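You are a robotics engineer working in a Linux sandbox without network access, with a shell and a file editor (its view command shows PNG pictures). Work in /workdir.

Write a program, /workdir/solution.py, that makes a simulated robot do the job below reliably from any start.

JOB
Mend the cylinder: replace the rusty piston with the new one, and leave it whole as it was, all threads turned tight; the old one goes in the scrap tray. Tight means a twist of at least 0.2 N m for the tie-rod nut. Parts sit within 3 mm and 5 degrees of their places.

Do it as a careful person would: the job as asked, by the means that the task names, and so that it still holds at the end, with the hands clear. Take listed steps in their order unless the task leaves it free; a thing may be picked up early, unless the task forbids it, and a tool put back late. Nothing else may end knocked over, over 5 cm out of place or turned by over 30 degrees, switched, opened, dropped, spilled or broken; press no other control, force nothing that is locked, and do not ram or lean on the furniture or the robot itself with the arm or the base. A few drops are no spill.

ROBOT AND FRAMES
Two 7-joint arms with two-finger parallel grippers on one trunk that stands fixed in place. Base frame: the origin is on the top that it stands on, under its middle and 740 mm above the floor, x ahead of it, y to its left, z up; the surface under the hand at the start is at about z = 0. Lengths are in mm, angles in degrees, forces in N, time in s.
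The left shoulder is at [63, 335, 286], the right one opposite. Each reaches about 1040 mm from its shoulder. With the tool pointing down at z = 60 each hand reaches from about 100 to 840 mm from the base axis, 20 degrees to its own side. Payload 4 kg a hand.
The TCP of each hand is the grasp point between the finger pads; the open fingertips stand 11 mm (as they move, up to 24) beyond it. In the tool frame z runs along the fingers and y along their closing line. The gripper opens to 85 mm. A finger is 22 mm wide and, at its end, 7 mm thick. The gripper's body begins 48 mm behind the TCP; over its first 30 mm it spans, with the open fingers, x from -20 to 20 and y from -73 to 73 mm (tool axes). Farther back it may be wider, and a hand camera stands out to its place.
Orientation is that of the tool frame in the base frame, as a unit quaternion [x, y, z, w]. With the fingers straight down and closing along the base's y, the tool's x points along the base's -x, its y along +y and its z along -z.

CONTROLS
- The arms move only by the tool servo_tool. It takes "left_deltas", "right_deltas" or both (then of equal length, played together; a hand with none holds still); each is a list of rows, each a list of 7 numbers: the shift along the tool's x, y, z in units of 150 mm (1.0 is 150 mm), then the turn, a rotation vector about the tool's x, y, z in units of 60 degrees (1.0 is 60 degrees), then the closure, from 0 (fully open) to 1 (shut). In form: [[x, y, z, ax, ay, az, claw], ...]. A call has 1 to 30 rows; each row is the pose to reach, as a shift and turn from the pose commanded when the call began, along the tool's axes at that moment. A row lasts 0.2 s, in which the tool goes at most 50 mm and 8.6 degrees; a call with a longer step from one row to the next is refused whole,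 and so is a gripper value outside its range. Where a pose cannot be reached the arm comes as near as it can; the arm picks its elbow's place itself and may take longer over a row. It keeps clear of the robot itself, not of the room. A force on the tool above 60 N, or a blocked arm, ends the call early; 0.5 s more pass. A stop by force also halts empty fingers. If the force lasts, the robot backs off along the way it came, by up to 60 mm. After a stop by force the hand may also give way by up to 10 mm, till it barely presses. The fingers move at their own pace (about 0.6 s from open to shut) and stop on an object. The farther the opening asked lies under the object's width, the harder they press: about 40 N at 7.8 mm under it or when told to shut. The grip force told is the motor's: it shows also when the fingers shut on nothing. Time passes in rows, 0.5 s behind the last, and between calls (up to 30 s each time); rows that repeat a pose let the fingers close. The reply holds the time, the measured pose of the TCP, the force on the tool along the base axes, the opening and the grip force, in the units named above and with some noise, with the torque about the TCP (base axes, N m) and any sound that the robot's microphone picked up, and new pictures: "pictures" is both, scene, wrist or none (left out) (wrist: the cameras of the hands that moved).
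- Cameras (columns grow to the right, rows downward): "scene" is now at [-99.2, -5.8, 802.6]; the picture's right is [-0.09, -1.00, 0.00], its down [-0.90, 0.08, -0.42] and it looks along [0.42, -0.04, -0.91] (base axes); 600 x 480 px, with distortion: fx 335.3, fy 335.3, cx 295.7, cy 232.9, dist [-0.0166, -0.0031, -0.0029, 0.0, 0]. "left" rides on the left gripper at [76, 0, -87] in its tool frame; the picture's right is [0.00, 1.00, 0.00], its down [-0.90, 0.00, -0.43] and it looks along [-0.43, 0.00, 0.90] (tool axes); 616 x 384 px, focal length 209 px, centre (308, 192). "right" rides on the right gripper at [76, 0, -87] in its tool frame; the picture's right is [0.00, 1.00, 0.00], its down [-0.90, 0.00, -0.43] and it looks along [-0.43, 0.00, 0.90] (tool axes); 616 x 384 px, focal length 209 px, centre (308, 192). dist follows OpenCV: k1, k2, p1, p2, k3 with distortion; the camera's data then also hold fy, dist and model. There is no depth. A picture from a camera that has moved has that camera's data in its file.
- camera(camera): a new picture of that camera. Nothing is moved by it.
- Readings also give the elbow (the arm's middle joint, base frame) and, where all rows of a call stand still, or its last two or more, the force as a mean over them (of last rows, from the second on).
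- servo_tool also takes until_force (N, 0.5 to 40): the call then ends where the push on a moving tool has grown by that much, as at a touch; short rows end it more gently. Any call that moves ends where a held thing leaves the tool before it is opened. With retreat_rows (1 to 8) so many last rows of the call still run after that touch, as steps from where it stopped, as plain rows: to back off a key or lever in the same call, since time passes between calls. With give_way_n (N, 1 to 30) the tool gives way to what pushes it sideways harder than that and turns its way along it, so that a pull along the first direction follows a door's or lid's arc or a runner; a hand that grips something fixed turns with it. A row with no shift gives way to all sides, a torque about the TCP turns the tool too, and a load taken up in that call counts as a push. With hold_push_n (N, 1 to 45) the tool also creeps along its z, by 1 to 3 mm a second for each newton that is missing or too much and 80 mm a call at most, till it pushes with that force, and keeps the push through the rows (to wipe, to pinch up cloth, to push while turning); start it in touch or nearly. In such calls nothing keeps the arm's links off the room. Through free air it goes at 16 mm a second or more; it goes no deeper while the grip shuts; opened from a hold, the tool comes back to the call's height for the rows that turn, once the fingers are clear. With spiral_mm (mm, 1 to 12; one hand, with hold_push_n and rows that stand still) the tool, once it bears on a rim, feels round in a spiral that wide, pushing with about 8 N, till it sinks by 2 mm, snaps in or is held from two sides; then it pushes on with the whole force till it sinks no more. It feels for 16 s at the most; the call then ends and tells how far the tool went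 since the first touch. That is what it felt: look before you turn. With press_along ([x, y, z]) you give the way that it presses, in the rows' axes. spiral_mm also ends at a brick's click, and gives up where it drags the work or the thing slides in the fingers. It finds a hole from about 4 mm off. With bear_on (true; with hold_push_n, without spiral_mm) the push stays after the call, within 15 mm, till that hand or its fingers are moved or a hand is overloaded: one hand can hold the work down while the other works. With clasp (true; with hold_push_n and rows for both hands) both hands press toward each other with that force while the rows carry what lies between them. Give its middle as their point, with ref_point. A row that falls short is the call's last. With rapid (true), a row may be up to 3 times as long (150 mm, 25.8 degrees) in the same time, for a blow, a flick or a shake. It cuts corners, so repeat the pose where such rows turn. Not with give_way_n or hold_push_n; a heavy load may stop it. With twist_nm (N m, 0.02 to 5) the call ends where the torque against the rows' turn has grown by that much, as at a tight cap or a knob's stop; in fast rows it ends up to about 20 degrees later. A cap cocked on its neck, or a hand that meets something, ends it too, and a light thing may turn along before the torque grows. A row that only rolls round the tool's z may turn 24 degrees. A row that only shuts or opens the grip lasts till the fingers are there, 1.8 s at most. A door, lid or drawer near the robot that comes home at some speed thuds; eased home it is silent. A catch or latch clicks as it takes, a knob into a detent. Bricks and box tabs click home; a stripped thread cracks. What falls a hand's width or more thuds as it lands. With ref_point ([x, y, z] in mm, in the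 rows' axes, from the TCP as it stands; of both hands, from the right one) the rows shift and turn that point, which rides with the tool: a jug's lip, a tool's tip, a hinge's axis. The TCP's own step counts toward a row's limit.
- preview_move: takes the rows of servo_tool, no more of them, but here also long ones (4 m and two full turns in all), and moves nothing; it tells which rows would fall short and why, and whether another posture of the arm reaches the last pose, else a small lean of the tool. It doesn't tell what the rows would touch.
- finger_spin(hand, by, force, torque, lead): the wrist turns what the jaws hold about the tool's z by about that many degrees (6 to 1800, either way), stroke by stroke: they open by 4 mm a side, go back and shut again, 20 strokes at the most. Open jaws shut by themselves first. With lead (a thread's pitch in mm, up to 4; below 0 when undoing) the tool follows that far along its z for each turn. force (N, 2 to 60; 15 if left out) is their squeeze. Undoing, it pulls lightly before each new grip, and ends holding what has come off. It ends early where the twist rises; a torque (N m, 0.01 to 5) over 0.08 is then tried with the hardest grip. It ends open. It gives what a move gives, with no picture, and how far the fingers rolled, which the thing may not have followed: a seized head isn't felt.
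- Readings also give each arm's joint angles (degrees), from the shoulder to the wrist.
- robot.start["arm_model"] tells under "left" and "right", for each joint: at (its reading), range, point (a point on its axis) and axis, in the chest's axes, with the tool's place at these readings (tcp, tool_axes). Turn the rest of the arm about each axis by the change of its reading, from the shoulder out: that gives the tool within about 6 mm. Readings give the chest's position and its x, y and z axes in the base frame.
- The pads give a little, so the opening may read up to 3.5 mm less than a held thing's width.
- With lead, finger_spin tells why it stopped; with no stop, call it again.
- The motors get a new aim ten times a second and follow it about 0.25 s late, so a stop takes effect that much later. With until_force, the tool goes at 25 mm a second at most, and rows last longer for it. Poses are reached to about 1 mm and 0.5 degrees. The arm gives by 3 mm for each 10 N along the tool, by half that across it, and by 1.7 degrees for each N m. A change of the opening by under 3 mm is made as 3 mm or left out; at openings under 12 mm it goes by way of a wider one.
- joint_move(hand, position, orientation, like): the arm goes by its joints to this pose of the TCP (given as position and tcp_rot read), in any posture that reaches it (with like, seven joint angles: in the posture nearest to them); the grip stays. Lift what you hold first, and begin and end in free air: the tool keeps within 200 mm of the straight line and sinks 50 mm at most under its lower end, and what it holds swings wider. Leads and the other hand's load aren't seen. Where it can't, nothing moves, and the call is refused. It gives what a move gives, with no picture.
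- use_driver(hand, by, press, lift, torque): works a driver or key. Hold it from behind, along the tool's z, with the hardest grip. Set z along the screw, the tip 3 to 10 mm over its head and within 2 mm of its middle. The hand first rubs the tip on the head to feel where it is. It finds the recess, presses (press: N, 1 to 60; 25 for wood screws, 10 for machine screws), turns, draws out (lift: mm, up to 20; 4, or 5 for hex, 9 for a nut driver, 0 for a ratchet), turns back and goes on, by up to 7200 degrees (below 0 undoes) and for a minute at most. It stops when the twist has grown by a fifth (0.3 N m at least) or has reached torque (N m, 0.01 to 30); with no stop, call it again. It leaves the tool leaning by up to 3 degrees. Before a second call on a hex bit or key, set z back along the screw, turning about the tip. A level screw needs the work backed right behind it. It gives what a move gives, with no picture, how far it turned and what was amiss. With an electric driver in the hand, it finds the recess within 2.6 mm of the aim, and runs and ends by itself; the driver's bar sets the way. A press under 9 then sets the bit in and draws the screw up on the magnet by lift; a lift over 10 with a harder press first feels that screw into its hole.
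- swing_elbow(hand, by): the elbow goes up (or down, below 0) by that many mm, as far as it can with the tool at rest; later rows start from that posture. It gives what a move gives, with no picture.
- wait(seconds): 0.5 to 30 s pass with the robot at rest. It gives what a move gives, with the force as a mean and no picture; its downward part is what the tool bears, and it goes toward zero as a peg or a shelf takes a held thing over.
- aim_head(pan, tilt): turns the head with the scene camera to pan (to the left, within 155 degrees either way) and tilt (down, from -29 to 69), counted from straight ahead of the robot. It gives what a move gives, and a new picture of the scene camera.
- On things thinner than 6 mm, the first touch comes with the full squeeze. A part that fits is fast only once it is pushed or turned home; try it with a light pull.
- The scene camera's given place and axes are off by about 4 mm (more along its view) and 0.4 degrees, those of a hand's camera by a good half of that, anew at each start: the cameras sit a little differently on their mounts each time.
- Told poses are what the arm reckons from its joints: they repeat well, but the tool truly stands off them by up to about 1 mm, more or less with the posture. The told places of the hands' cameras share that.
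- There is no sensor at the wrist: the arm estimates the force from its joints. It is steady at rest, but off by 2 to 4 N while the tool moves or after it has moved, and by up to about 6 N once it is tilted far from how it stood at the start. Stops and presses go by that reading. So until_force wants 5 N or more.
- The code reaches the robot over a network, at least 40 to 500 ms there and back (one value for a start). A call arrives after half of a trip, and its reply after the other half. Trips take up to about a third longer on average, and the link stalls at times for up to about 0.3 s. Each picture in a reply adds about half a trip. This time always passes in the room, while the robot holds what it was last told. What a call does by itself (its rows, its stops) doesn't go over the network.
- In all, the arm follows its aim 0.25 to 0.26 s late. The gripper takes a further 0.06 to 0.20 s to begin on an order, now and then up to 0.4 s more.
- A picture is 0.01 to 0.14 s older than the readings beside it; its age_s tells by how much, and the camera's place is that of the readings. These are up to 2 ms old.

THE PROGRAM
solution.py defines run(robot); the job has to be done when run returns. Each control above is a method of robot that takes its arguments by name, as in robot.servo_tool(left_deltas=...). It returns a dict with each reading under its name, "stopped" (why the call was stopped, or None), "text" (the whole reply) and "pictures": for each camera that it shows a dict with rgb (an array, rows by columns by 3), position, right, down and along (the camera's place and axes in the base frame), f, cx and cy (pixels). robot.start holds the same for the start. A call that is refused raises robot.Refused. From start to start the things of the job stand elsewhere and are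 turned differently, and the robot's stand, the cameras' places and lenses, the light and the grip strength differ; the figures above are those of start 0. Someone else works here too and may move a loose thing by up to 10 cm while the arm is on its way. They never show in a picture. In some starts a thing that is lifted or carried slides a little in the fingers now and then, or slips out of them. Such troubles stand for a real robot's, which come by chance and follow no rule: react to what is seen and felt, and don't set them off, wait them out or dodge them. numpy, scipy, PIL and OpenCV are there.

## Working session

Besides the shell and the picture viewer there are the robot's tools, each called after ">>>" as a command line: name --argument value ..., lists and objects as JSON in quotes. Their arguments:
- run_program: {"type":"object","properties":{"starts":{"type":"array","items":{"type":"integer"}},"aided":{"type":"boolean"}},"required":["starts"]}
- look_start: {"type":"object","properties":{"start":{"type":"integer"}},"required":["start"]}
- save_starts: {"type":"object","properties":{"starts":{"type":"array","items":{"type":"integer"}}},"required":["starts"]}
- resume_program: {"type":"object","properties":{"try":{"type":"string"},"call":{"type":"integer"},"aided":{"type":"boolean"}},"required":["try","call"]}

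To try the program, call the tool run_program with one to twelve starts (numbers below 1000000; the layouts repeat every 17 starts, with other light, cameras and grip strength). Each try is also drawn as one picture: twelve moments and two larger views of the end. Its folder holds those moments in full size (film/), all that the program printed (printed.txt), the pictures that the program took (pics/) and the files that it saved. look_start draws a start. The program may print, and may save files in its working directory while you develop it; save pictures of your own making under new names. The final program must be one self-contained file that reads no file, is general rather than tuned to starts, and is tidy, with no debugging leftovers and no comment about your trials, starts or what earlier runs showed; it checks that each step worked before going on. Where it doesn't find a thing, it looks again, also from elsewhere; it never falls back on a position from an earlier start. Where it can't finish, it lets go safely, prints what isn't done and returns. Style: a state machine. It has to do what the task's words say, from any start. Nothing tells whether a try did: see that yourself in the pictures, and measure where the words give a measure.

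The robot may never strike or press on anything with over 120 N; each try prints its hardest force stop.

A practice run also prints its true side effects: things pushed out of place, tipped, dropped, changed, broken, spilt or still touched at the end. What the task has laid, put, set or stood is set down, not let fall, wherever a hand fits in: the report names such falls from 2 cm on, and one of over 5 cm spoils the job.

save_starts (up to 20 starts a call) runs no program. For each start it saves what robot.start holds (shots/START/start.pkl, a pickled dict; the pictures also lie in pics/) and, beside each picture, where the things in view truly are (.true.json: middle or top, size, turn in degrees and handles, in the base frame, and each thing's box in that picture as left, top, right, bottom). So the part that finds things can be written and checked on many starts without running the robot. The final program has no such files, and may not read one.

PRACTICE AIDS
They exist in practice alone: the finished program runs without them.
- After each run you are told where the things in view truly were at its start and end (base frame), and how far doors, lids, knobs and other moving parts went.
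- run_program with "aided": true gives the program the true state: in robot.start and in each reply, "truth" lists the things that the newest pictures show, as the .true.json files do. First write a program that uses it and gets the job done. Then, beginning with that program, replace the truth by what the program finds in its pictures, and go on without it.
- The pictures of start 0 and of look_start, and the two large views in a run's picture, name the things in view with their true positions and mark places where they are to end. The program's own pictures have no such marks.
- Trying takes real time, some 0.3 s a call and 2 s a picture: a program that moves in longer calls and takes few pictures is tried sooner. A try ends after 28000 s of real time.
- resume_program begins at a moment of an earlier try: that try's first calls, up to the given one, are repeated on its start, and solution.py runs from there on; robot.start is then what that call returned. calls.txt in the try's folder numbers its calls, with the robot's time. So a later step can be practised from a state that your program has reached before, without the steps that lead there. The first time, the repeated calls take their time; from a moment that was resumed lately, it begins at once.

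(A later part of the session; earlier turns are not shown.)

```bash
cd /workdir; cat dev/src/d_job.py
```

```text
# ---------------------------------------------------------------- the bench and the parts

class Place(Enum):
    CYLINDER = auto()
    BENCH = auto()
    TRAY = auto()
    HAND = auto()
    ASTRAY = auto()             # found, but not upright or out of the way
    LOST = auto()


@dataclass(eq=False)
class Part:
    name: str
    kind: Kind
    place: Place
    xy: np.ndarray              # where it is, or was last
    foot: float                 # the level on which it rests
    port: float = 0.            # the bearing of the head's port
    lean: float = 0.            # of its axis off the upright, toward the bearing side
    side: float = 0.
    regrasps: int = 0
    retrievals: int = 0
    sought: int = 0             # how often it has been searched for since it was last in the hand
    fell: bool = False          # it has not been set down since it slipped

    @property
    def top(self):
        return self.foot + max(self.kind.height, 1.7 * self.kind.radius if self.lean else 0)


@dataclass(eq=False)
class Nut(Part):
    rod: np.ndarray = None
    tilt: float = 0.            # of the hand that turns it, between the headings low and high
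    low: float = None
    high: float = None
    undone: float = 0.          # how far it is turned off its seat
    tightened: int = 0          # how often it has been found tight since it went back on

    def grasp(self, heading, undone):
        rise = np.clip(undone, 0, THREAD + 100) / 360 * PITCH
        return Pose(at(self.rod, NUT.seat + NUT.grip + rise), heading, self.tilt)


class Survey:
    """What a picture shows of the bench: where it is bare, and where unknown things stand."""

    def __init__(self, view, near, columns, tray):
        self.eye, (self.plan, bare) = view.origin, bare_bench(view, near)
        by_tray = depth_inside(self.behind(at(tray, TRAY_RIM / 2)), self.plan.xy) > -30
        known = bare | by_tray | self.hidden_by(columns, 20)
        self.room_map, self.gap_map = (self.plan.pitch * ndimage.distance_transform_edt(m) for m in (bare, known))

    def behind(self, points):
        """The places on the bench that points hide from the camera."""
        z = np.minimum(points[..., 2:], .7 * self.eye[2])
        return self.eye[:2] + (points[..., :2] - self.eye[:2]) * self.eye[2] / (self.eye[2] - z)

    def hidden_by(self, columns, margin):
        return np.any([span(self.plan.xy, self.behind(at(xy, z))) < radius + margin
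                       for xy, radius, top in columns for z in np.linspace(0, top, 5)], 0)

    def changes(self, view, columns):
        """How plainly and where things other than these have turned up, by a new picture from the same place."""
        plan = bench_plan(view, 0)
        change = cv2.GaussianBlur(np.log((plan.rgb + 12) / (self.plan.rgb + 12)), (0, 0), .8)
        change = abs(change - cv2.GaussianBlur(change, (0, 0), 8)).mean(-1)
        change /= 1 + 10 * ndimage.maximum_filter(np.hypot(*self.plan.slopes).mean(-1), 3)
        watched = ndimage.binary_dilation(self.gap_map > 6, iterations=7) & ~self.hidden_by(columns, 5)
        return plan.peaks(plan.mean(change * (watched & plan.seen & self.plan.seen), 14), .06, 50, 4)

    def lookup(self, image, xy):
        cells = (xy[:, :2] - self.plan.xy[0, 0]) / self.plan.pitch
        return ndimage.map_coordinates(image, cells.T, order=0)

    def room(self, xy):
        """The distances from points to the edge of the bare bench."""
        return self.lookup(self.room_map, xy)

    def shows(self, xy):
        """Which points lie on the bare bench or by the known things."""
        return self.lookup(self.gap_map, xy) > 0

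    def gap(self, points):
        """How near points can be to unknown things, which stand on the bench and hide what is behind them."""
        z = points[:, 2]
        slant = np.cos(np.arctan2(span(points, self.eye), self.eye[2] - z)).clip(0)
        return np.max([self.lookup(self.gap_map, points), z - TALLEST,
                       self.lookup(self.gap_map, self.behind(points)) * slant * (1 - z / self.eye[2])], 0)


# ---------------------------------------------------------------- the job

class State(Enum):
    SURVEY = auto()
    MEASURE = auto()
    REMOVE_NUT = auto()
    REMOVE_HEAD = auto()
    SCRAP_PISTON = auto()
    FIT_PISTON = auto()
    FIT_HEAD = auto()
    FIT_NUT = auto()
    INSPECT = auto()
    SEARCH = auto()
    RETRIEVE = auto()
    DONE = auto()


class Job:
    def __init__(self, robot):
        self.robot = robot
        self.arms = [Arm(robot, name) for name in ('left', 'right')]
        self.arm = self.main = None         # the arm that is at work, and the one that does the fitting
        self.centre = self.turn = self.port = self.tray = None
        self.nuts, self.head, self.old, self.new = [], None, None, None
        self.guesses, self.overviews, self.surveys, self.held = [], [], [], None
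        self.head_spot = None               # the room kept for the head on the bench
        self.blocked = []                   # spots where a part could not be put down
        self.misses = []                    # places where a fallen part could not be gripped
        self.inspected = False
        self.idle = self.failures = 0       # steps, and failed ones, since the job last got on
        self.random = np.random.default_rng(0)      # varies the grasps while it does not

    @property
    def parts(self):
        return [part for part in (*self.nuts, self.head, self.old, self.new) if part]

    @property
    def helper(self):
        return next(arm for arm in self.arms if arm is not self.main)

    # ------------------------------------------------------------ planning

    def columns(self, skip=None):
        """The known things, as upright columns of (place, radius, top)."""
        columns = [(self.centre, 62., 130.), (self.centre, 90., 15.), *[(xy, 20., 40.) for xy in self.blocked]]
        for part in self.parts:
            if part is not skip and part.place in (Place.BENCH, Place.TRAY, Place.ASTRAY):
                columns.append((part.xy, part.kind.radius + 10, part.top))
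        return columns

    def leeway(self, pose, opening):
        """The least gap between the hand and the tray or the unknown things."""
        centres, radii = pose.hand_balls(opening)
        unknown = np.max([survey.gap(centres) for survey in self.surveys], 0)
        rim = np.hypot(depth_inside(self.tray, centres), (centres[:, 2] - TRAY_RIM).clip(0))
        return (np.minimum(unknown, rim) - radii).min()

    def headroom(self, pose, opening, part):
        """The least gap between the hand and the things round the part that it handles."""
        columns = [c for c in self.columns(part) if c[0] is not self.centre or span(c[0], pose.point) > 50]
        return min([self.leeway(pose, opening), *pose.gaps(opening, columns)])

    def room(self, part, xy):
        """The distances from places to the edge of the bare bench, or to the things other than this part."""
        return np.min([np.max([survey.room(xy) for survey in self.surveys], 0), -depth_inside(self.tray, xy),
                       *[span(xy, place) - radius for place, radius, _ in self.columns(part)]], 0)

    def balks(self, xy):
        """How often a fallen part could not be gripped at a place."""
        return sum(span(xy, miss) < 15 for miss in self.misses)

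    def keeps_off(self, poses, opening, *like):
        """Whether the hand is off the unknown things at these poses, or as far off as now or at the other ones."""
        if not self.surveys:
            return True
        least = min(0., *(self.leeway(pose, opening) - 5 for pose in (self.arm.pose, *like)))
        return all(self.leeway(pose, opening) > least for pose in poses)

    def clear_way(self, goal, level, opening):
        """A way to a pose that keeps the hand off the unknown things: across on a level, bowed toward the
        robot, or above them all. None if the arm can take none of these."""
        arm = self.arm
        first, over, _ = plain = arm.way(goal, level)
        middle = first.towards(over, .5)
        bowed = [[first, arm.skirted(replace(middle, point=middle.point - (back, 0, 0)), opening), over, goal]
                 for back in (0, 40, 80)]
        for way in (plain, *bowed, arm.way(goal, TALLEST + 20)):
            if self.keeps_off(arm.route(way[:-1], opening, 50, 15), opening, over) and arm.can(way, opening):
                note('way', 'plain' if way is plain else len(way), way[1].values)
                return way
        note('way none')
        return None

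    def reachable(self, poses, part):
        """Those of the poses to which the arm can bring its hand down, the handiest first."""
        arm, opening = self.arm, part.kind.width + 20

        def cost(pose):
            return (2 * abs(pose.tilt) + .15 * abs(arm.roll_of(pose))
                    + 3 * max(0., 20 - self.headroom(pose, opening, part))
                    + 3 * max(0., LEEWAY - pose.gaps(opening, arm.body).min())
                    + 5 * min(self.idle, 8) * self.random.random())

        top, leeway = CARRY + part.kind.grip, 0. if part.place is Place.ASTRAY else LEEWAY
        for pose in sorted((p for p in poses if arm.reaches_down(p, top, opening, leeway)), key=cost):
            way = arm.way(pose, top)
            if (pose.tilt in TILTS or self.keeps_off(way[1:2], opening)) and arm.can(way, opening):
                yield pose

    def poses_at(self, xy, z, tilts=TILTS):
        return [self.arm.rolled(at(xy, z), roll, tilt) for tilt in tilts for roll in ROLLS]

    def grasps(self, part):
        z = part.foot + part.kind.grip
        if part.kind is HEAD:
            return [Pose(at(part.xy, z), part.port + 90 * k, tilt) for tilt in TILTS for k in range(-6, 7)]
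        return self.poses_at(part.xy, z)

    def plan(self, part, puts, picks=None):
        """A grasp of the part, and a pose among those that puts gives for that grasp."""
        for pick in self.reachable(self.grasps(part) if picks is None else picks, part):
            for put in puts(pick):
                return pick, put
        raise OutOfReach(part)

    def bench_puts(self, part, tilt):
        """Poses that put a part on the bare bench, as near to the cylinder as there is room."""
        kind, xy = part.kind, patch(self.centre, 420, 12)
        room = self.room(part, xy) - kind.radius
        cramped = sum((220 - span(xy, post)).clip(0) for post, _, _ in self.main.body[1:]) / 2
        cost = (span(xy, self.centre) + 6 * (35 - room).clip(0) + cramped
                + 2 * (abs(span(xy, self.main.base) - 440) - 140).clip(0))
        if self.head_spot is not None:
            apart = span(xy, self.head_spot)
            cost += -100 * (apart < 1) if kind is HEAD else 8 * (HEAD.radius + kind.radius + 40 - apart).clip(0)
        hemmed_in = np.any([span(xy, post) < radius + 90 for post, radius, _ in self.main.body], 0)
        cost[(room < 10) | hemmed_in | ~within_reach(xy)] = np.inf
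        while np.isfinite(cost.min()):
            spot = xy[cost.argmin()]
            poses = [pose for pose in self.poses_at(spot, kind.grip, [tilt])[:None if self.idle else 5]
                     if self.arm.reaches(pose.on_level(15. if part.lean else pose.z))
                     and self.headroom(pose, kind.width + 20, part) > 10]
            cost[span(xy, spot) < (30 if poses else 1)] = np.inf
            yield from self.reachable(poses, part)
        if part is self.held and part.foot == 0:
            yield from self.reachable(self.poses_at(part.xy, kind.grip, [tilt]), part)

    def tray_puts(self, tilt):
        """Poses that stand the old piston in the tray, as near to its middle as the arm gets."""
        xy = patch(self.tray.mean(0), 100, 10)
        inside = depth_inside(self.tray, xy) > PISTON.radius + 25
        cost = np.where(inside, span(xy, self.tray.mean(0)), np.inf)
        while np.isfinite(cost.min()):
            spot = xy[cost.argmin()]
            cost[span(xy, spot) < 20] = np.inf
            yield from self.reachable(self.poses_at(spot, TRAY_FLOOR + PISTON.grip, [tilt]), self.old)

    def plan_righting(self, part, turn, step, cramped):
        """A grasp of a part that is astray, at headings a step apart, and a pose that puts it down turned up."""
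        kind, axis, upright = part.kind, attitude(part.lean, part.side), part.lean == 0
        middle = resting(kind, at(part.xy, part.foot), axis)
        height = kind.grip if upright else kind.poises[self.balks(part.xy) % len(kind.poises)]
        point = middle + (height - kind.height / 2) * axis
        point[2] = max(point[2], part.foot + (25 if part.lean == 180 else 17))

        def sense(pick):
            return 1 if part.lean == 180 or abs(wrap(pick.heading - part.side)) < 90 else -1

        def puts(pick):
            if turn or upright:
                return self.bench_puts(part, pick.tilt + sense(pick) * turn)
            return (replace(put, tilt=pick.tilt) for put in self.bench_puts(part, sense(pick) * min(STEEP_TILTS)))

        picks = [Pose(point, part.side + heading, tilt) for tilt in TILTS + STEEP_TILTS
                 for heading in range(-540, 541, step)]
        return self.plan(part, puts, [
            pick for pick in picks if min(STEEP_TILTS) <= pick.tilt + sense(pick) * turn <= max(STEEP_TILTS)
            and (kind is not HEAD or upright or sense(pick) * pick.tilt <= 0)
            and (pick.tilt in TILTS if cramped else self.headroom(pick, kind.width + 17, part) > 0)])

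    def plan_strokes(self, nut):
        """Finds the most upright hand and the widest swing of the wrist with which a nut can be turned."""
        arm, point = self.arm, at(nut.rod, NUT.seat + NUT.grip)
        swings = [(tilt, middle - half, middle + half) for tilt in TILTS for half in (110, 80, 60, 40)
                  for middle in (0, -35, 35, -70, 70, -105, 105, -135, 135) if abs(middle) + half <= 185]
        for tilt, low, high in sorted(swings, key=lambda s: abs(s[0]) - (s[2] - s[1]) / 8):
            poses = [arm.rolled(point, roll, tilt) for roll in np.linspace(low, high, 12)]
            if (all(arm.reaches_down(pose, TRAVEL, NUT.width + 9) for pose in poses)
                    and arm.can(arm.way(poses[0], TRAVEL) + poses[1:], NUT.width + 9)):
                nut.tilt, nut.low, nut.high = tilt, arm.azimuth(point) + low, arm.azimuth(point) + high
                return
        raise Hindered('a nut is out of reach')

    # ------------------------------------------------------------ looking

    def use(self, arm):
        if self.arm not in (arm, None):
            self.arm.park()
        self.arm = arm

    def look_from(self, xy, z, rolls=ROLLS):
        """A picture from above a place, or None if the hand can't get there."""
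        arm = self.arm
        for pose in [arm.rolled(at(xy, z), roll, tilt) for tilt in TILTS for roll in rolls]:
            free = self.keeps_off([pose], WIDE) or span(xy, self.centre) < 1
            way = free and arm.reaches(pose, WIDE) and self.clear_way(pose, TRAVEL, WIDE)
< truncated lines 300-600 >
...ture['rgb'], -1) > 235).mean()
        self.guesses = [xy for view in views for xy in cylinder_guesses(view)]
        self.tray = next((tray for tray in map(tray_outline, views) if tray is not None), None)
        pistons = piston_guesses(views)
        if not self.guesses or not pistons or self.tray is None:
            raise Hindered('the cylinder, the new piston and the tray are not all in sight')
        self.new = Part('new piston', PISTON, Place.BENCH, pistons[0], 0.)

    def measure(self):
        """Looks at the cylinder from several sides, to place it exactly and to true the hand's camera."""
        guess = self.guesses.pop(0)

        def strain(arm):
            def tilt(xy, z):
                return next((abs(t) for t in TILTS if arm.reaches(arm.rolled(at(xy, z), 0, t))), 60)
            return (3 * max(tilt(xy, NUT.seat + NUT.grip) for xy in guess + 50 * unit(np.arange(0, 360, 45)))
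                    + tilt(self.tray.mean(0), PISTON.grip) + tilt(self.new.xy, PISTON.grip)
                    + abs(span(guess, arm.base) - 420) / 30 + 300 * arm.glare)

        self.use(min(self.arms, key=strain))
        arm = self.arm
        overview = self.look_from(guess, 320)
        seen = overview and sight_tie_nuts(overview, guess)
        if not seen:
            raise Hindered('the cylinder is not there')
        arm.straighten()
        views = [self.look_from(seen[0], 240)]
        for roll in (-120, -40, 40, 120):
            pose = arm.skirted(arm.rolled(at(seen[0], TRAVEL), roll), WIDE)
            if arm.can([pose], WIDE):
                arm.move(pose)
                views.append(arm.look())
        views = [view for view in views if view]
        mount, centre, turn, misfit = calibrate(views, *seen)
        port = port_bearing([view.remounted(mount) for view in views], centre, turn, HEAD.seat)
        note('calibrated', mount, centre, turn, misfit, port)
        if misfit > .6 or port is None:
            raise Hindered('the cylinder does not look as it should')
        arm.mount, self.main, self.centre, self.turn, self.port = mount, arm, centre, turn, port
        self.nuts = [Nut('nut', NUT, Place.CYLINDER, xy, NUT.seat, rod=xy) for xy in corners(centre, turn)]
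        self.head = Part('head', HEAD, Place.CYLINDER, centre, HEAD.seat, port)
        self.old = Part('rusty piston', PISTON, Place.CYLINDER, centre, PISTON.seat)
        self.overviews.append(overview)
        self.surveys = [Survey(view, centre, self.columns(), self.tray) for view in self.overviews]

    def remove_nut(self):
        self.use(self.main)
        arm, nut = self.arm, next(nut for nut in self.nuts if nut.place is Place.CYLINDER)
        if self.head_spot is None:
            self.head_spot = self.plan(self.head, lambda pick: self.bench_puts(self.head, pick.tilt))[1].point[:2]
        if nut.low is None:
            self.plan_strokes(nut)
        put = next(self.bench_puts(nut, nut.tilt), None)
        if put is None:
            raise Hindered('there is no room for a nut')
        self.lower_round(nut, nut.grasp(nut.low, nut.undone), NUT.width + 9)
        while True:
            self.regrip(nut, nut.low)
            self.wind(nut, nut.high)
            if nut.undone > THREAD - 300 and not self.caught():
                break
            if nut.undone > THREAD + 1500:
                nut.undone = THREAD / 2
                raise Hindered('a nut does not come off')
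        nut.undone = THREAD
        self.lift(nut, ROD_TOP + 12)
        self.put_down(put)

    def remove_head(self):
        self.use(self.main)
        pick, put = self.plan(self.head, lambda grasp: self.bench_puts(self.head, grasp.tilt))
        self.lower_round(self.head, pick, HEAD.width + 13)
        self.close_on(self.head)
        self.lift(self.head, PISTON.seat + PISTON.height + 4)
        self.put_down(put)
        self.head.port, self.head_spot = self.head.port + put.heading - pick.heading, None

    def scrap_piston(self):
        arm, old = self.arm, self.old
        if old.place is Place.CYLINDER:
            pick, put = self.plan(old, lambda grasp: self.tray_puts(grasp.tilt))
            self.lower_round(old, pick, PISTON.width + 20)
            self.close_on(old)
            self.lift(old, ROD_TOP + 4)
        else:
            put = self.fetch(old, lambda grasp: self.tray_puts(grasp.tilt))
        for _ in range(4):
            self.carry_to(put)
            tray = tray_outline(arm.look())
            if tray is None:
                raise Hindered('the tray is not where it was')
            note('tray depth', depth_inside(tray, put.point))
            self.tray = tray
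            if depth_inside(tray, put.point) > PISTON.radius + 15:
                return self.put_down(put, Place.TRAY)
            put = next(self.tray_puts(put.tilt), put)
        raise Hindered('the piston can not be brought over the tray')

    def fit_piston(self):
        self.use(self.main)
        new, seated = self.new, PISTON.seat + PISTON.grip
        put = self.fetch(new, lambda grasp: self.reachable(self.poses_at(self.centre, seated, [grasp.tilt]), new))
        self.insert(self.bring_over(put), ROD_TOP + PISTON.grip, seated + 8)
        self.let_go(Place.CYLINDER, PISTON.seat)

    def fit_head(self):
        self.use(self.main)
        head, seated = self.head, HEAD.seat + HEAD.grip

        def puts(grasp):
            heading = grasp.heading + self.port - head.port
            return self.reachable([Pose(at(self.centre, seated), heading + 360 * k, grasp.tilt)
                                   for k in range(-2, 3)], head)

        put = self.bring_over(self.fetch(head, puts))
        self.insert(put, PISTON.seat + PISTON.height + HEAD.grip, seated + 5)
        self.let_go(Place.CYLINDER, HEAD.seat)
        head.port = self.port

    def fit_nut(self):
        self.use(self.main)
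        arm, nut = self.arm, min(self.nuts, key=lambda nut: nut.tightened)
        start = nut.grasp(nut.high, nut.undone)
        if nut.place is Place.CYLINDER:
            self.lower_round(nut, start, NUT.width + 9)
            self.close_on(nut)
        else:
            self.fetch(nut, lambda grasp: [start], lambda: self.poses_at(nut.xy, nut.foot + NUT.grip, [nut.tilt]))
            self.insert(self.bring_over(start), ROD_TOP + NUT.grip, ROD_TOP + NUT.grip + 3)
        if nut.undone >= THREAD:
            self.take(nut)
            nut.undone = THREAD - 300
            self.wind(nut, nut.low)
            nut.undone += 300
            if not self.caught():
                nut.undone = THREAD
                raise Hindered('a nut does not take the thread')
            arm.load, self.held, nut.place, nut.xy, nut.foot = None, None, Place.CYLINDER, nut.rod, NUT.seat
        while True:
            self.regrip(nut, nut.high)
            near_seat = nut.undone < SEATED + nut.high - nut.low
            twisted = self.wind(nut, nut.low, twist_nm=TIGHT if near_seat else 3 * TIGHT)
            if twisted and nut.undone < SEATED and self.tighten(nut):
                break
            if nut.undone < -1000:
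                nut.undone = 0.
                raise Hindered('a nut does not get tight')
        note('tight', nut.undone)
        nut.undone, nut.tightened = 0., nut.tightened + 1
        arm.grip(NUT.width + 9)
        arm.slide(TRAVEL)

    def inspect(self):
        """Checks that the rusty piston is in the tray, and the head and the nuts are where they were."""
        self.old.place = Place.LOST
        if not self.examine(self.old, self.old.xy, 60, .36) or self.old.place is not Place.TRAY:
            raise Hindered('the rusty piston is not in the tray')
        self.use(self.main)
        view = self.look_from(self.centre, TRAVEL + 20)
        if view is None:
            raise Hindered('the hand does not get over the cylinder')
        seen = sight_nuts(view, self.centre, NUT.seat, 60)
        note('nuts', [span(xy, corners(self.centre, self.turn)).min() for xy in seen])
        for nut in self.nuts:
            if not any(span(xy, nut.rod) < 2 for xy in seen):
                nut.tightened = 1
                raise Hindered('a nut does not show on its seat')
        port = port_bearing([view], self.centre, self.turn, HEAD.seat)
        note('port', port)
        if port is not None and abs(wrap(port - self.port)) > 5:
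            raise Hindered('the port of the head points the wrong way')
        self.inspected = True

    def search(self):
        """Looks for a part that was dropped or moved."""
        part = next(part for part in self.parts if part.place is Place.LOST)
        part.sought, self.head.kind = part.sought + 1, HEAD
        if not any(self.examine(part, *suspect) for suspect in self.suspects(part)):
            self.misses.clear()
            raise Hindered(f'the {part.name} is not to be found')
        awkward = part.place is Place.BENCH and part.sought > 1
        if awkward or (part.fell and part.place is Place.CYLINDER and part in (self.new, self.head)):
            part.place = Place.ASTRAY

    def retrieve(self):
        """Brings a part that is astray to a free spot, stood up if the hand has room to turn it."""
        part = next(part for part in self.parts if part.place is Place.ASTRAY)
        part.retrievals += 1
        lodged = part.kind is NUT and span(part.xy, self.centre) < 75
        if (lodged or (self.balks(part.xy) > 1 and part.kind is not PISTON)) and part.retrievals % 2 == 0:
            return self.nudge(part)
        along, round_about = 180 if part.lean % 180 else 30, 180 if part.lean and part.kind is not NUT else 30
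        roomy = dict.fromkeys([*[(min(part.lean, turn), along, False) for turn in (*part.kind.turns, 0)],
                               (0, round_about, False)])
        arms = self.main, self.helper
        for arm, (turn, *way) in [*product(arms, roomy), *product(arms, [(0., round_about, True)])]:
            self.use(arm)
            with suppress(OutOfReach):
                pick, put = self.plan_righting(part, turn, *way)
                break
        else:
            part.place = Place.LOST
            raise Hindered(f'neither hand gets at the {part.name}')
        note('righting', part.lean, turn, pick.values, put.values)
        part.place, kind = Place.LOST, part.kind
        self.misses.append(part.xy)
        self.lower_round(part, pick, kind.width + (10 if part.foot > 50 else 17))
        arm.grip(0.)
        if not 11 < arm.width < kind.width + 10:
            raise Hindered(f'the fingers missed the {part.name}')
        self.misses.pop()
        self.lift(part, PISTON.seat + PISTON.height + 4 if span(part.xy, self.centre) < 60 else part.foot + 15)
        self.put_down(put, Place.LOST)

    # ------------------------------------------------------------ the machine

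    def next_state(self):
        if self.main is None:
            return State.MEASURE if self.guesses and self.new else State.SURVEY
        if any(part.place is Place.LOST for part in self.parts):
            return State.SEARCH
        if any(part.place is Place.ASTRAY for part in self.parts):
            return State.RETRIEVE
        if self.new.place is not Place.CYLINDER:
            if any(nut.place is Place.CYLINDER for nut in self.nuts):
                return State.REMOVE_NUT
            if self.head.place is Place.CYLINDER:
                return State.REMOVE_HEAD
        if self.old.place is not Place.TRAY or self.old.fell:
            return State.SCRAP_PISTON
        if self.new.place is not Place.CYLINDER:
            return State.FIT_PISTON
        if self.head.place is not Place.CYLINDER:
            return State.FIT_HEAD
        if any(nut.tightened < 2 for nut in self.nuts):
            return State.FIT_NUT
        return State.DONE if self.inspected else State.INSPECT

    def recover(self):
        """Leaves the hand empty and clear of the work."""
        arm, part = self.arm, self.held
        if arm is None:
            return
        if arm.load and span(arm.pose.point, self.centre) < 60 and arm.feel(max(arm.aim.z, CARRY), 5, 20):
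            arm.load = None
        if arm.load:
            arm.rise(CARRY + part.kind.grip)
            put = next(self.bench_puts(part, round(arm.aim.tilt)), None)
            if put is None:
                raise Hindered(f'there is no room for the {part.name}')
            self.put_down(put, Place.LOST if part.lean else Place.BENCH)
        elif part:
            self.held, part.place, part.xy, part.fell = None, Place.LOST, arm.pose.point[:2], True
        arm.grip(max(arm.width + 9, arm.opening))
        arm.rise(TRAVEL)
        if self.failures > 1:
            arm.park()

    def withdraw(self):
        """Sets down what may still be in the hand, where it is, and takes the hand away."""
        if self.arm.load:
            self.arm.feel(15., 5, 9)
            self.let_go(Place.LOST, max(0., self.arm.pose.z - self.held.kind.grip))
        self.arm.park()

    def attempt(self, step):
        """Runs a step. Gives whether it worked."""
        try:
            step()
            return True
        except (Hindered, Dropped, self.robot.Refused) as trouble:
            print(f'{step.__name__}: {trouble}')
            if isinstance(trouble, OutOfReach) and trouble.part.place in (Place.BENCH, Place.TRAY):
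                trouble.part.place = Place.ASTRAY
            self.idle, self.failures = self.idle + 1, self.failures + 1
            return False

    def shortcomings(self):
        """What is not done, in words."""
        if self.main is None:
            return ['the work was not found, so all is as it was']
        checks = [(self.old.place is Place.TRAY, 'the rusty piston is not in the tray'),
                  (self.new.place is Place.CYLINDER, 'the new piston is not fitted'),
                  (self.head.place is Place.CYLINDER, 'the head is not on the cylinder'),
                  (all(nut.tightened for nut in self.nuts), 'not all the nuts are back on and tight'),
                  (self.inspected, 'the work has not passed the last check')]
        return [words for done, words in checks if not done]

    def run(self):
        state = State.SURVEY
        for _ in range(MOST_STEPS):
            note('STATE', state.name)
            self.idle += state in (State.SEARCH, State.RETRIEVE)
            if not self.attempt(getattr(self, state.name.lower())):
                any(self.attempt(self.recover) for _ in range(3))
            elif state not in (State.SURVEY, State.SEARCH, State.RETRIEVE):
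                self.idle = self.failures = 0
            state = self.next_state()
            if state is State.DONE or self.failures >= MOST_FAILURES or self.held:
                break
        if self.arm:
            any(self.attempt(self.withdraw) for _ in range(2))
        print('The cylinder is mended.' if state is State.DONE else f'Not done: {"; ".join(self.shortcomings())}.')


def run(robot):
    Job(robot).run()
```

```bash
cd /workdir; sed -n 296,602p dev/src/d_job.py
```

```text
        arm = self.arm
        for pose in [arm.rolled(at(xy, z), roll, tilt) for tilt in TILTS for roll in rolls]:
            free = self.keeps_off([pose], WIDE) or span(xy, self.centre) < 1
            way = free and arm.reaches(pose, WIDE) and self.clear_way(pose, TRAVEL, WIDE)
            if way:
                arm.move(*way, opening=WIDE)
                return arm.look()
        return None

    def look_round(self, xy):
        """Pictures of a place from several sides, and from as near by as a hand gets."""
        views, inward, back = [], unit(bearing(self.centre - xy)), unit(180)
        stands = [(xy, 135. if span(xy, self.centre) > 200 else TRAVEL), (xy + 50 * inward, TRAVEL),
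                  (xy + 70 * back, TRAVEL), (xy + 100 * inward, 200.), (xy + 150 * inward, 230.), (xy, TALLEST + 20)]
        for arm in sorted((self.main, self.helper), key=lambda a: not 170 < span(xy, a.base) < 700):
            self.use(arm)
            for (stand, z), rolls in product(stands, [(-100, -60), (0, -30, 30), (100, 60)]):
                view = self.look_from(arm.skirted(arm.rolled(at(stand, z)), WIDE).point, z, rolls)
                views += [view] if view else []
                if len(views) == 3:
                    return views
        return views

    def vacant(self, part, xy):
        """Whether places are not taken by the other parts, so that this one may be there."""
        others = [other for other in self.parts if other is not part and other.place is not Place.LOST
                  and (other.place is not Place.CYLINDER or other.kind is NUT)]
        return np.all([span(xy, other.xy) > .75 * other.kind.radius + 6 for other in others], 0)

    def sight(self, part, view, near, foot, reach):
        """The part's place and its port's bearing, if it shows upright on this level near a place."""
        if part.kind is HEAD:
            return sight_head(view, near, foot, reach)
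        if part.kind is PISTON:
            found = sight_pistons(view, near, foot, reach, rusty=part is self.old)
        else:
            found = [xy for xy in sight_nuts(view, near, foot, reach) if self.vacant(part, xy)]
        return (min(found, key=lambda xy: span(xy, near)), 0.) if found else None

    def follow(self, part):
        """Looks at a part that should be under the hand. Gives how far from there it is."""
        seen = self.sight(part, self.arm.look(), part.xy, part.foot, 110)
        if seen is None:
            part.place = Place.LOST
            raise Hindered(f'the {part.name} is not where it was')
        moved = span(seen[0], part.xy) + abs(wrap(seen[1] - part.port))
        part.xy, part.port = seen[0], part.port + wrap(seen[1] - part.port)
        return moved

    def sight_upright(self, part, view, near, reach):
        """The place, the port's bearing, the level and what it stands on, if a part shows upright; or None."""
        kind, home = part.kind, getattr(part, 'rod', self.centre)
        seen = self.sight(part, view, near, ROD_TOP - 2 if kind is NUT else kind.seat, reach)
        if seen and span(seen[0], home) < 4:
            return *seen, ROD_TOP - 2 if kind is NUT else kind.seat, Place.CYLINDER
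        perches = [] if kind is PISTON else [(np.mean(kind.perch), Place.ASTRAY)]   # the barrel looks like a piston
        for foot, place in [(0., Place.BENCH), (TRAY_FLOOR, Place.TRAY), *perches]:
            seen = self.sight(part, view, near, foot, reach)
            if seen and place is (Place.ASTRAY if span(seen[0], self.centre) < 55 else
                                  Place.TRAY if depth_inside(self.tray, seen[0]) > 0 else Place.BENCH):
                return *seen, foot, place
        return None

    def credit(self, part, xy):
        """How much likelier a place makes a match: on the bare bench nothing else has edges."""
        bare = (max(survey.room(xy[None])[0] for survey in self.surveys) > 8
                and all(span(xy, place) > radius for place, radius, _ in self.columns(part)))
        return .1 * bare - .08 * self.balks(xy)

    def sight_astray(self, part, views, near, reach):
        """The best match of a part in any attitude near a place: likeness, the point below it and its axis."""
        kind, xy = part.kind, patch(near, reach, 1.5 + part.kind.height / 25)
        xy = xy[self.vacant(part, xy) & np.any([survey.shows(xy) for survey in self.surveys], 0)]
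        out, matches = span(xy, self.centre), [(0., None, None)]
        for among, levels in [(out > 95, (0, TRAY_FLOOR)), ((out > 45) & (out <= 95), (0, 16)),
                              ((out < 55) & ((out > 24) | (kind is not NUT)), kind.perch)]:
            matches += [(likeness + self.credit(part, floor), floor, axis)
                        for likeness, floor, axis in sight_fallen(views, kind, xy[among], levels, part is self.old)
                        if self.vacant(part, floor)]
        return max(matches, key=lambda match: match[0])

    def examine(self, part, near, reach, least):
        """Looks for a lost part closely round a place. Gives whether it is there, and notes how it lies."""
        views, kind = self.look_round(near), part.kind
        seen = [s for s in (self.sight_upright(part, view, near, reach + 50) for view in views) if s]
        note('examine', near, len(views), seen)
        for one, other in combinations(seen, 2):
            if span(one[0], other[0]) < (4 if self.arm is self.main else 9) and one[2:] == other[2:]:
                part.xy, part.lean, (part.port, part.foot, part.place) = (one[0] + other[0]) / 2, 0., one[1:]
                return True
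        if len(views) < 2:
            return False
        likeness, floor, axis = self.sight_astray(part, views, near, reach)
        note('astray', likeness, floor, floor is not None and (lean_of(axis), bearing(axis)))
        if likeness > .8 * least and reach > kind.height / 2 and (likeness < least or span(floor, near) > 35):
            return self.examine(part, floor[:2], kind.height / 2, least)
        if likeness < least:
            return False
        lean, ends = float(lean_of(axis)), floor + np.outer((-.5, .5), axis) * kind.height
        scrapped = part is self.old and part.sought > 3 and depth_inside(self.tray, ends).min() > 0
        part.place, part.fell = Place.TRAY if scrapped else Place.ASTRAY, False
        part.xy, part.foot, part.side = floor[:2], floor[2], bearing(axis)
        part.lean = 180. if kind is NUT and abs(lean - 90) > 65 else lean if lean > 8 else 0.
        if kind is HEAD and lean > 135:
            part.kind, part.lean, part.side = PORT, 90., flipped_port(views, floor)
        return True

    def suspects(self, part):
        """Places where a lost part may be, with how far round to look and how like it a thing must be."""
        yield part.xy, 60, .36
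        for arm in self.arms:
            arm.park()
        self.arm = None
        views = [View(self.robot.camera(camera='scene')['pictures']['scene'])] + [arm.look() for arm in self.arms]
        changes = [c for survey, view in zip(self.surveys, views) for c in survey.changes(view, self.columns(part))]
        note('changes', *[(round(c[0], 2), c[1].round()) for c in changes])
        tried = []
        for _, xy in sorted(changes, key=lambda c: -sum(plain for plain, xy in changes if span(xy, c[1]) < 40)):
            if within_reach(xy) and all(span(xy, before) > 40 for before in tried):
                tried.append(xy)
                yield xy, 30 + part.kind.height / 2, .32
        ring = self.centre + 100 * unit(np.arange(0, 360, 60) + 20 * self.failures)
        for xy in sorted([self.centre, *ring], key=lambda xy: span(xy, part.xy)):
            yield xy, 60, .36
        if part is self.new:
            for xy in piston_guesses(views)[:4]:
                yield xy, 60, .36

    # ------------------------------------------------------------ handling

    def go_to(self, goal, level, opening):
        self.arm.move(*(self.clear_way(goal, level, opening) or self.arm.way(goal, level)), opening=opening)

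    def lower_round(self, part, pose, opening):
        """Brings the open fingers down round a part."""
        arm = self.arm
        over = pose.on_level(part.top + 25)
        if span(arm.pose.point, pose.point) > 20 or abs(arm.pose.values - pose.values)[3:].max() > 10:
            self.go_to(over, TRAVEL, opening)
        elif arm.opening != opening or arm.pose.z > over.z + 20:
            arm.move(over, opening=opening)
        arm.settle(over)
        if arm.feel(pose.z, 5, 9) and arm.pose.z > pose.z + 3:
            raise Hindered(f'the fingers met something on the way to the {part.name}')

    def close_on(self, part):
        arm = self.arm
        arm.grip(part.kind.width - 10)
        if not -4.5 < arm.width - part.kind.width < 3:
            raise Hindered(f'the fingers missed the {part.name}')

    def take(self, part):
        self.arm.load, self.held, part.place, part.sought = self.arm.width, part, Place.HAND, 0

    def lift(self, part, free):
        """Draws the gripped part up gently until its foot is free, and then to the level for carrying."""
        arm, kind = self.arm, part.kind
        self.take(part)
        if arm.feel(free + kind.grip, 5, 20):
            arm.load = None
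            raise Hindered(f'the {part.name} is stuck')
        arm.slide(CARRY + kind.grip)

    def fetch(self, part, puts, picks=None):
        """Picks a loose part up, following it if it is moved. Gives the pose at which to put it."""
        arm, kind = self.arm, part.kind
        opening = kind.width + 20
        for _ in range(6):
            pick, put = self.plan(part, puts, picks and picks())
            askew, close = pick.heading - part.port, part.top + 30 + 2 * max(0, -pick.tilt)
            self.go_to(pick.on_level(close + 60), TRAVEL, opening)
            if self.follow(part) > 12:
                continue
            arm.move(Pose(at(part.xy, close), part.port + askew, pick.tilt))
            if self.follow(part) > 3:
                continue
            self.lower_round(part, Pose(at(part.xy, pick.z), part.port + askew, pick.tilt), opening)
            self.close_on(part)
            self.lift(part, part.foot + 15)
            return put
        raise Hindered(f'the {part.name} does not keep still')

    def carry_to(self, pose):
        level = CARRY + self.held.kind.grip
        self.go_to(pose.on_level(level), level, self.arm.opening)

    def bring_over(self, pose):
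        """Carries the held part over its place and checks how it sits. Gives the pose that suits that."""
        part = self.held
        self.carry_to(pose)
        offsets = sight_hold(self.arm.look(), part.kind)
        note('hold', offsets)
        if offsets is not None and abs(offsets).max() < 2:
            askew = np.degrees((offsets[0, 0] - offsets[-1, 0]) / ROD_SPACING)
            shift = at(offsets[:, 0].mean() / 2 * unit(pose.heading), 0)
            return Pose(pose.point - shift, pose.heading - askew, pose.tilt)
        part.regrasps += 1
        if part.regrasps % 3:
            raise Hindered(f'the {part.name} has slid in the fingers')
        return pose

    def let_go(self, place, foot):
        arm, part = self.arm, self.held
        arm.grip(part.kind.width + 10)
        self.held, part.place, part.xy, part.foot, part.fell = None, place, arm.pose.point[:2], foot, False
        arm.slide(part.top + 25)

    def put_down(self, pose, place=Place.BENCH):
        """Stands the held part on the bench or in the tray."""
        arm, part = self.arm, self.held
        self.carry_to(pose)
        arm.slide(pose.z + 45)
        early = arm.feel(pose.z + 14, 5, 9)
        if early and not (self.blocked and abs(self.blocked[-1][2] - arm.pose.z) < 4):
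            self.blocked.append(arm.pose.point)
            raise Hindered(f'something is in the way of the {part.name}, or it hangs low')
        if not early and not arm.feel(0.):
            raise Hindered(f'the {part.name} did not come to stand')
        self.let_go(place, pose.z - part.kind.grip)

    def insert(self, pose, mouth, deep):
        """Lowers the held part onto the cylinder, trying round about if it stays higher than deep."""
        arm = self.arm
        for shift in [(0, 0), (1.2, 0), (-1.2, 0), (0, 1.2), (0, -1.2), (2.4, 0), (-2.4, 0)]:
            over = Pose(at(pose.point[:2] + turned(shift, pose.heading), mouth + 5), pose.heading, pose.tilt)
            arm.slide(over.z)
            arm.settle(over, .45)
            touched = arm.feel(pose.z - 6)
            if touched and arm.pose.z > deep:
                touched = arm.feel(pose.z - 6, 1, 10)
            if touched and arm.pose.z < deep:
                return
            mouth = max(mouth, arm.pose.z) if arm.pose.z < mouth + 3 else arm.pose.z
        raise Hindered(f'the {self.held.name} does not go on')

    def nudge(self, part):
        """Draws a part that is hemmed in to where it has more room, with the tips of the shut fingers on it."""
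        self.use(self.main)
        arm, kind, part.place = self.arm, part.kind, Place.LOST
        sides = np.arange(0, 360, 15.)
        ring = part.xy + (kind.radius + 30) * unit(sides)
        in_tray = depth_inside(self.tray, part.xy) > 0
        out = sides[np.argmax(depth_inside(self.tray, ring) if in_tray else self.room(part, ring))]
        off_middle = NUT.poises[0] - NUT.height / 2 if kind is NUT else 0.
        crown = at(part.xy + off_middle * attitude(part.lean, part.side)[:2], part.top + TIPS + 4)
        poses = [Pose(crown, out + heading, tilt) for tilt in TILTS for heading in range(-720, 541, 180)]
        pose = next(self.reachable(poses, part), None)
        if pose is None:
            raise OutOfReach(part)
        note('nudge', out, pose.values)
        self.lower_round(part, pose, 0.)
        if not arm.feel(part.foot + TIPS + 14):
            raise Hindered(f'the fingers missed the {part.name}')
        drawn = replace(arm.aim, point=arm.aim.point + at((14 + kind.radius / 2) * unit(out), 0))
        arm.play([(step, 0.) for step in [arm.aim] * 5 + line(arm.aim, drawn, 3)], hold_push_n=8)
        arm.move(arm.pose.on_level(TRAVEL))

    # ------------------------------------------------------------ turning nuts

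    def roll_to(self, nut, heading, undone, opening):
        """The steps that roll the hand about a nut's axis."""
        start = nut.grasp(self.arm.aim.heading, nut.undone)
        poses = [start] + line(start, nut.grasp(heading, undone), turn=7.5 if nut.tilt else 13.)
        return [(pose, opening) for pose in poses]

    def regrip(self, nut, heading):
        arm = self.arm
        if abs(arm.aim.heading - heading) > 2:
            steps = self.roll_to(nut, heading, nut.undone, NUT.width + 9)
            arm.play([(steps[0][0], arm.opening)] + steps + steps[-1:])
        self.close_on(nut)

    def wind(self, nut, heading, **options):
        """Turns the gripped nut with the hand to a heading. Gives whether it met a twist."""
        arm, start = self.arm, self.arm.aim.heading
        stopped = arm.play(self.roll_to(nut, heading, nut.undone + heading - start, arm.opening), **options)
        nut.undone += arm.aim.heading - start
        return stopped

    def caught(self):
        """Whether the thread holds the gripped nut against a light pull."""
        return self.arm.feel(self.arm.aim.z + 8, 1.5)

    def tighten(self, nut):
        """Turns a nut on as hard as the pads can. Gives whether it then withstands a fresh grip.
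        A stop rocks the hand back and may ease the nut, so the last stroke runs on until the pads slide."""
        self.regrip(nut, nut.high)
        self.wind(nut, nut.high - 80, twist_nm=3 * TIGHT)
        self.regrip(nut, nut.high)
        withstood = self.wind(nut, nut.high - 35, twist_nm=TIGHT)
        self.wind(nut, nut.high - 80)
        return withstood

    # ------------------------------------------------------------ the states

    def survey(self):
        """Clears the view and finds the cylinder, the tray and the new piston roughly."""
        for arm in sorted(self.arms, key=lambda a: -a.side * a.pose.point[1]):
            arm.park()
        self.arm = None
        pan, tilt = [(0, 69), (0, 55), (40, 65), (-40, 65)][self.failures % 4]
        scene = View(self.robot.aim_head(pan=pan, tilt=tilt)['pictures']['scene'])
        views = self.overviews = [scene] + [arm.look() for arm in self.arms]
        for arm, view in zip(self.arms, views[1:]):
            arm.glare = (np.min(view.picture['rgb'], -1) > 235).mean()
        self.guesses = [xy for view in views for xy in cylinder_guesses(view)]
        self.tray = next((tray for tray in map(tray_outline, views) if tray is not None), None)
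```

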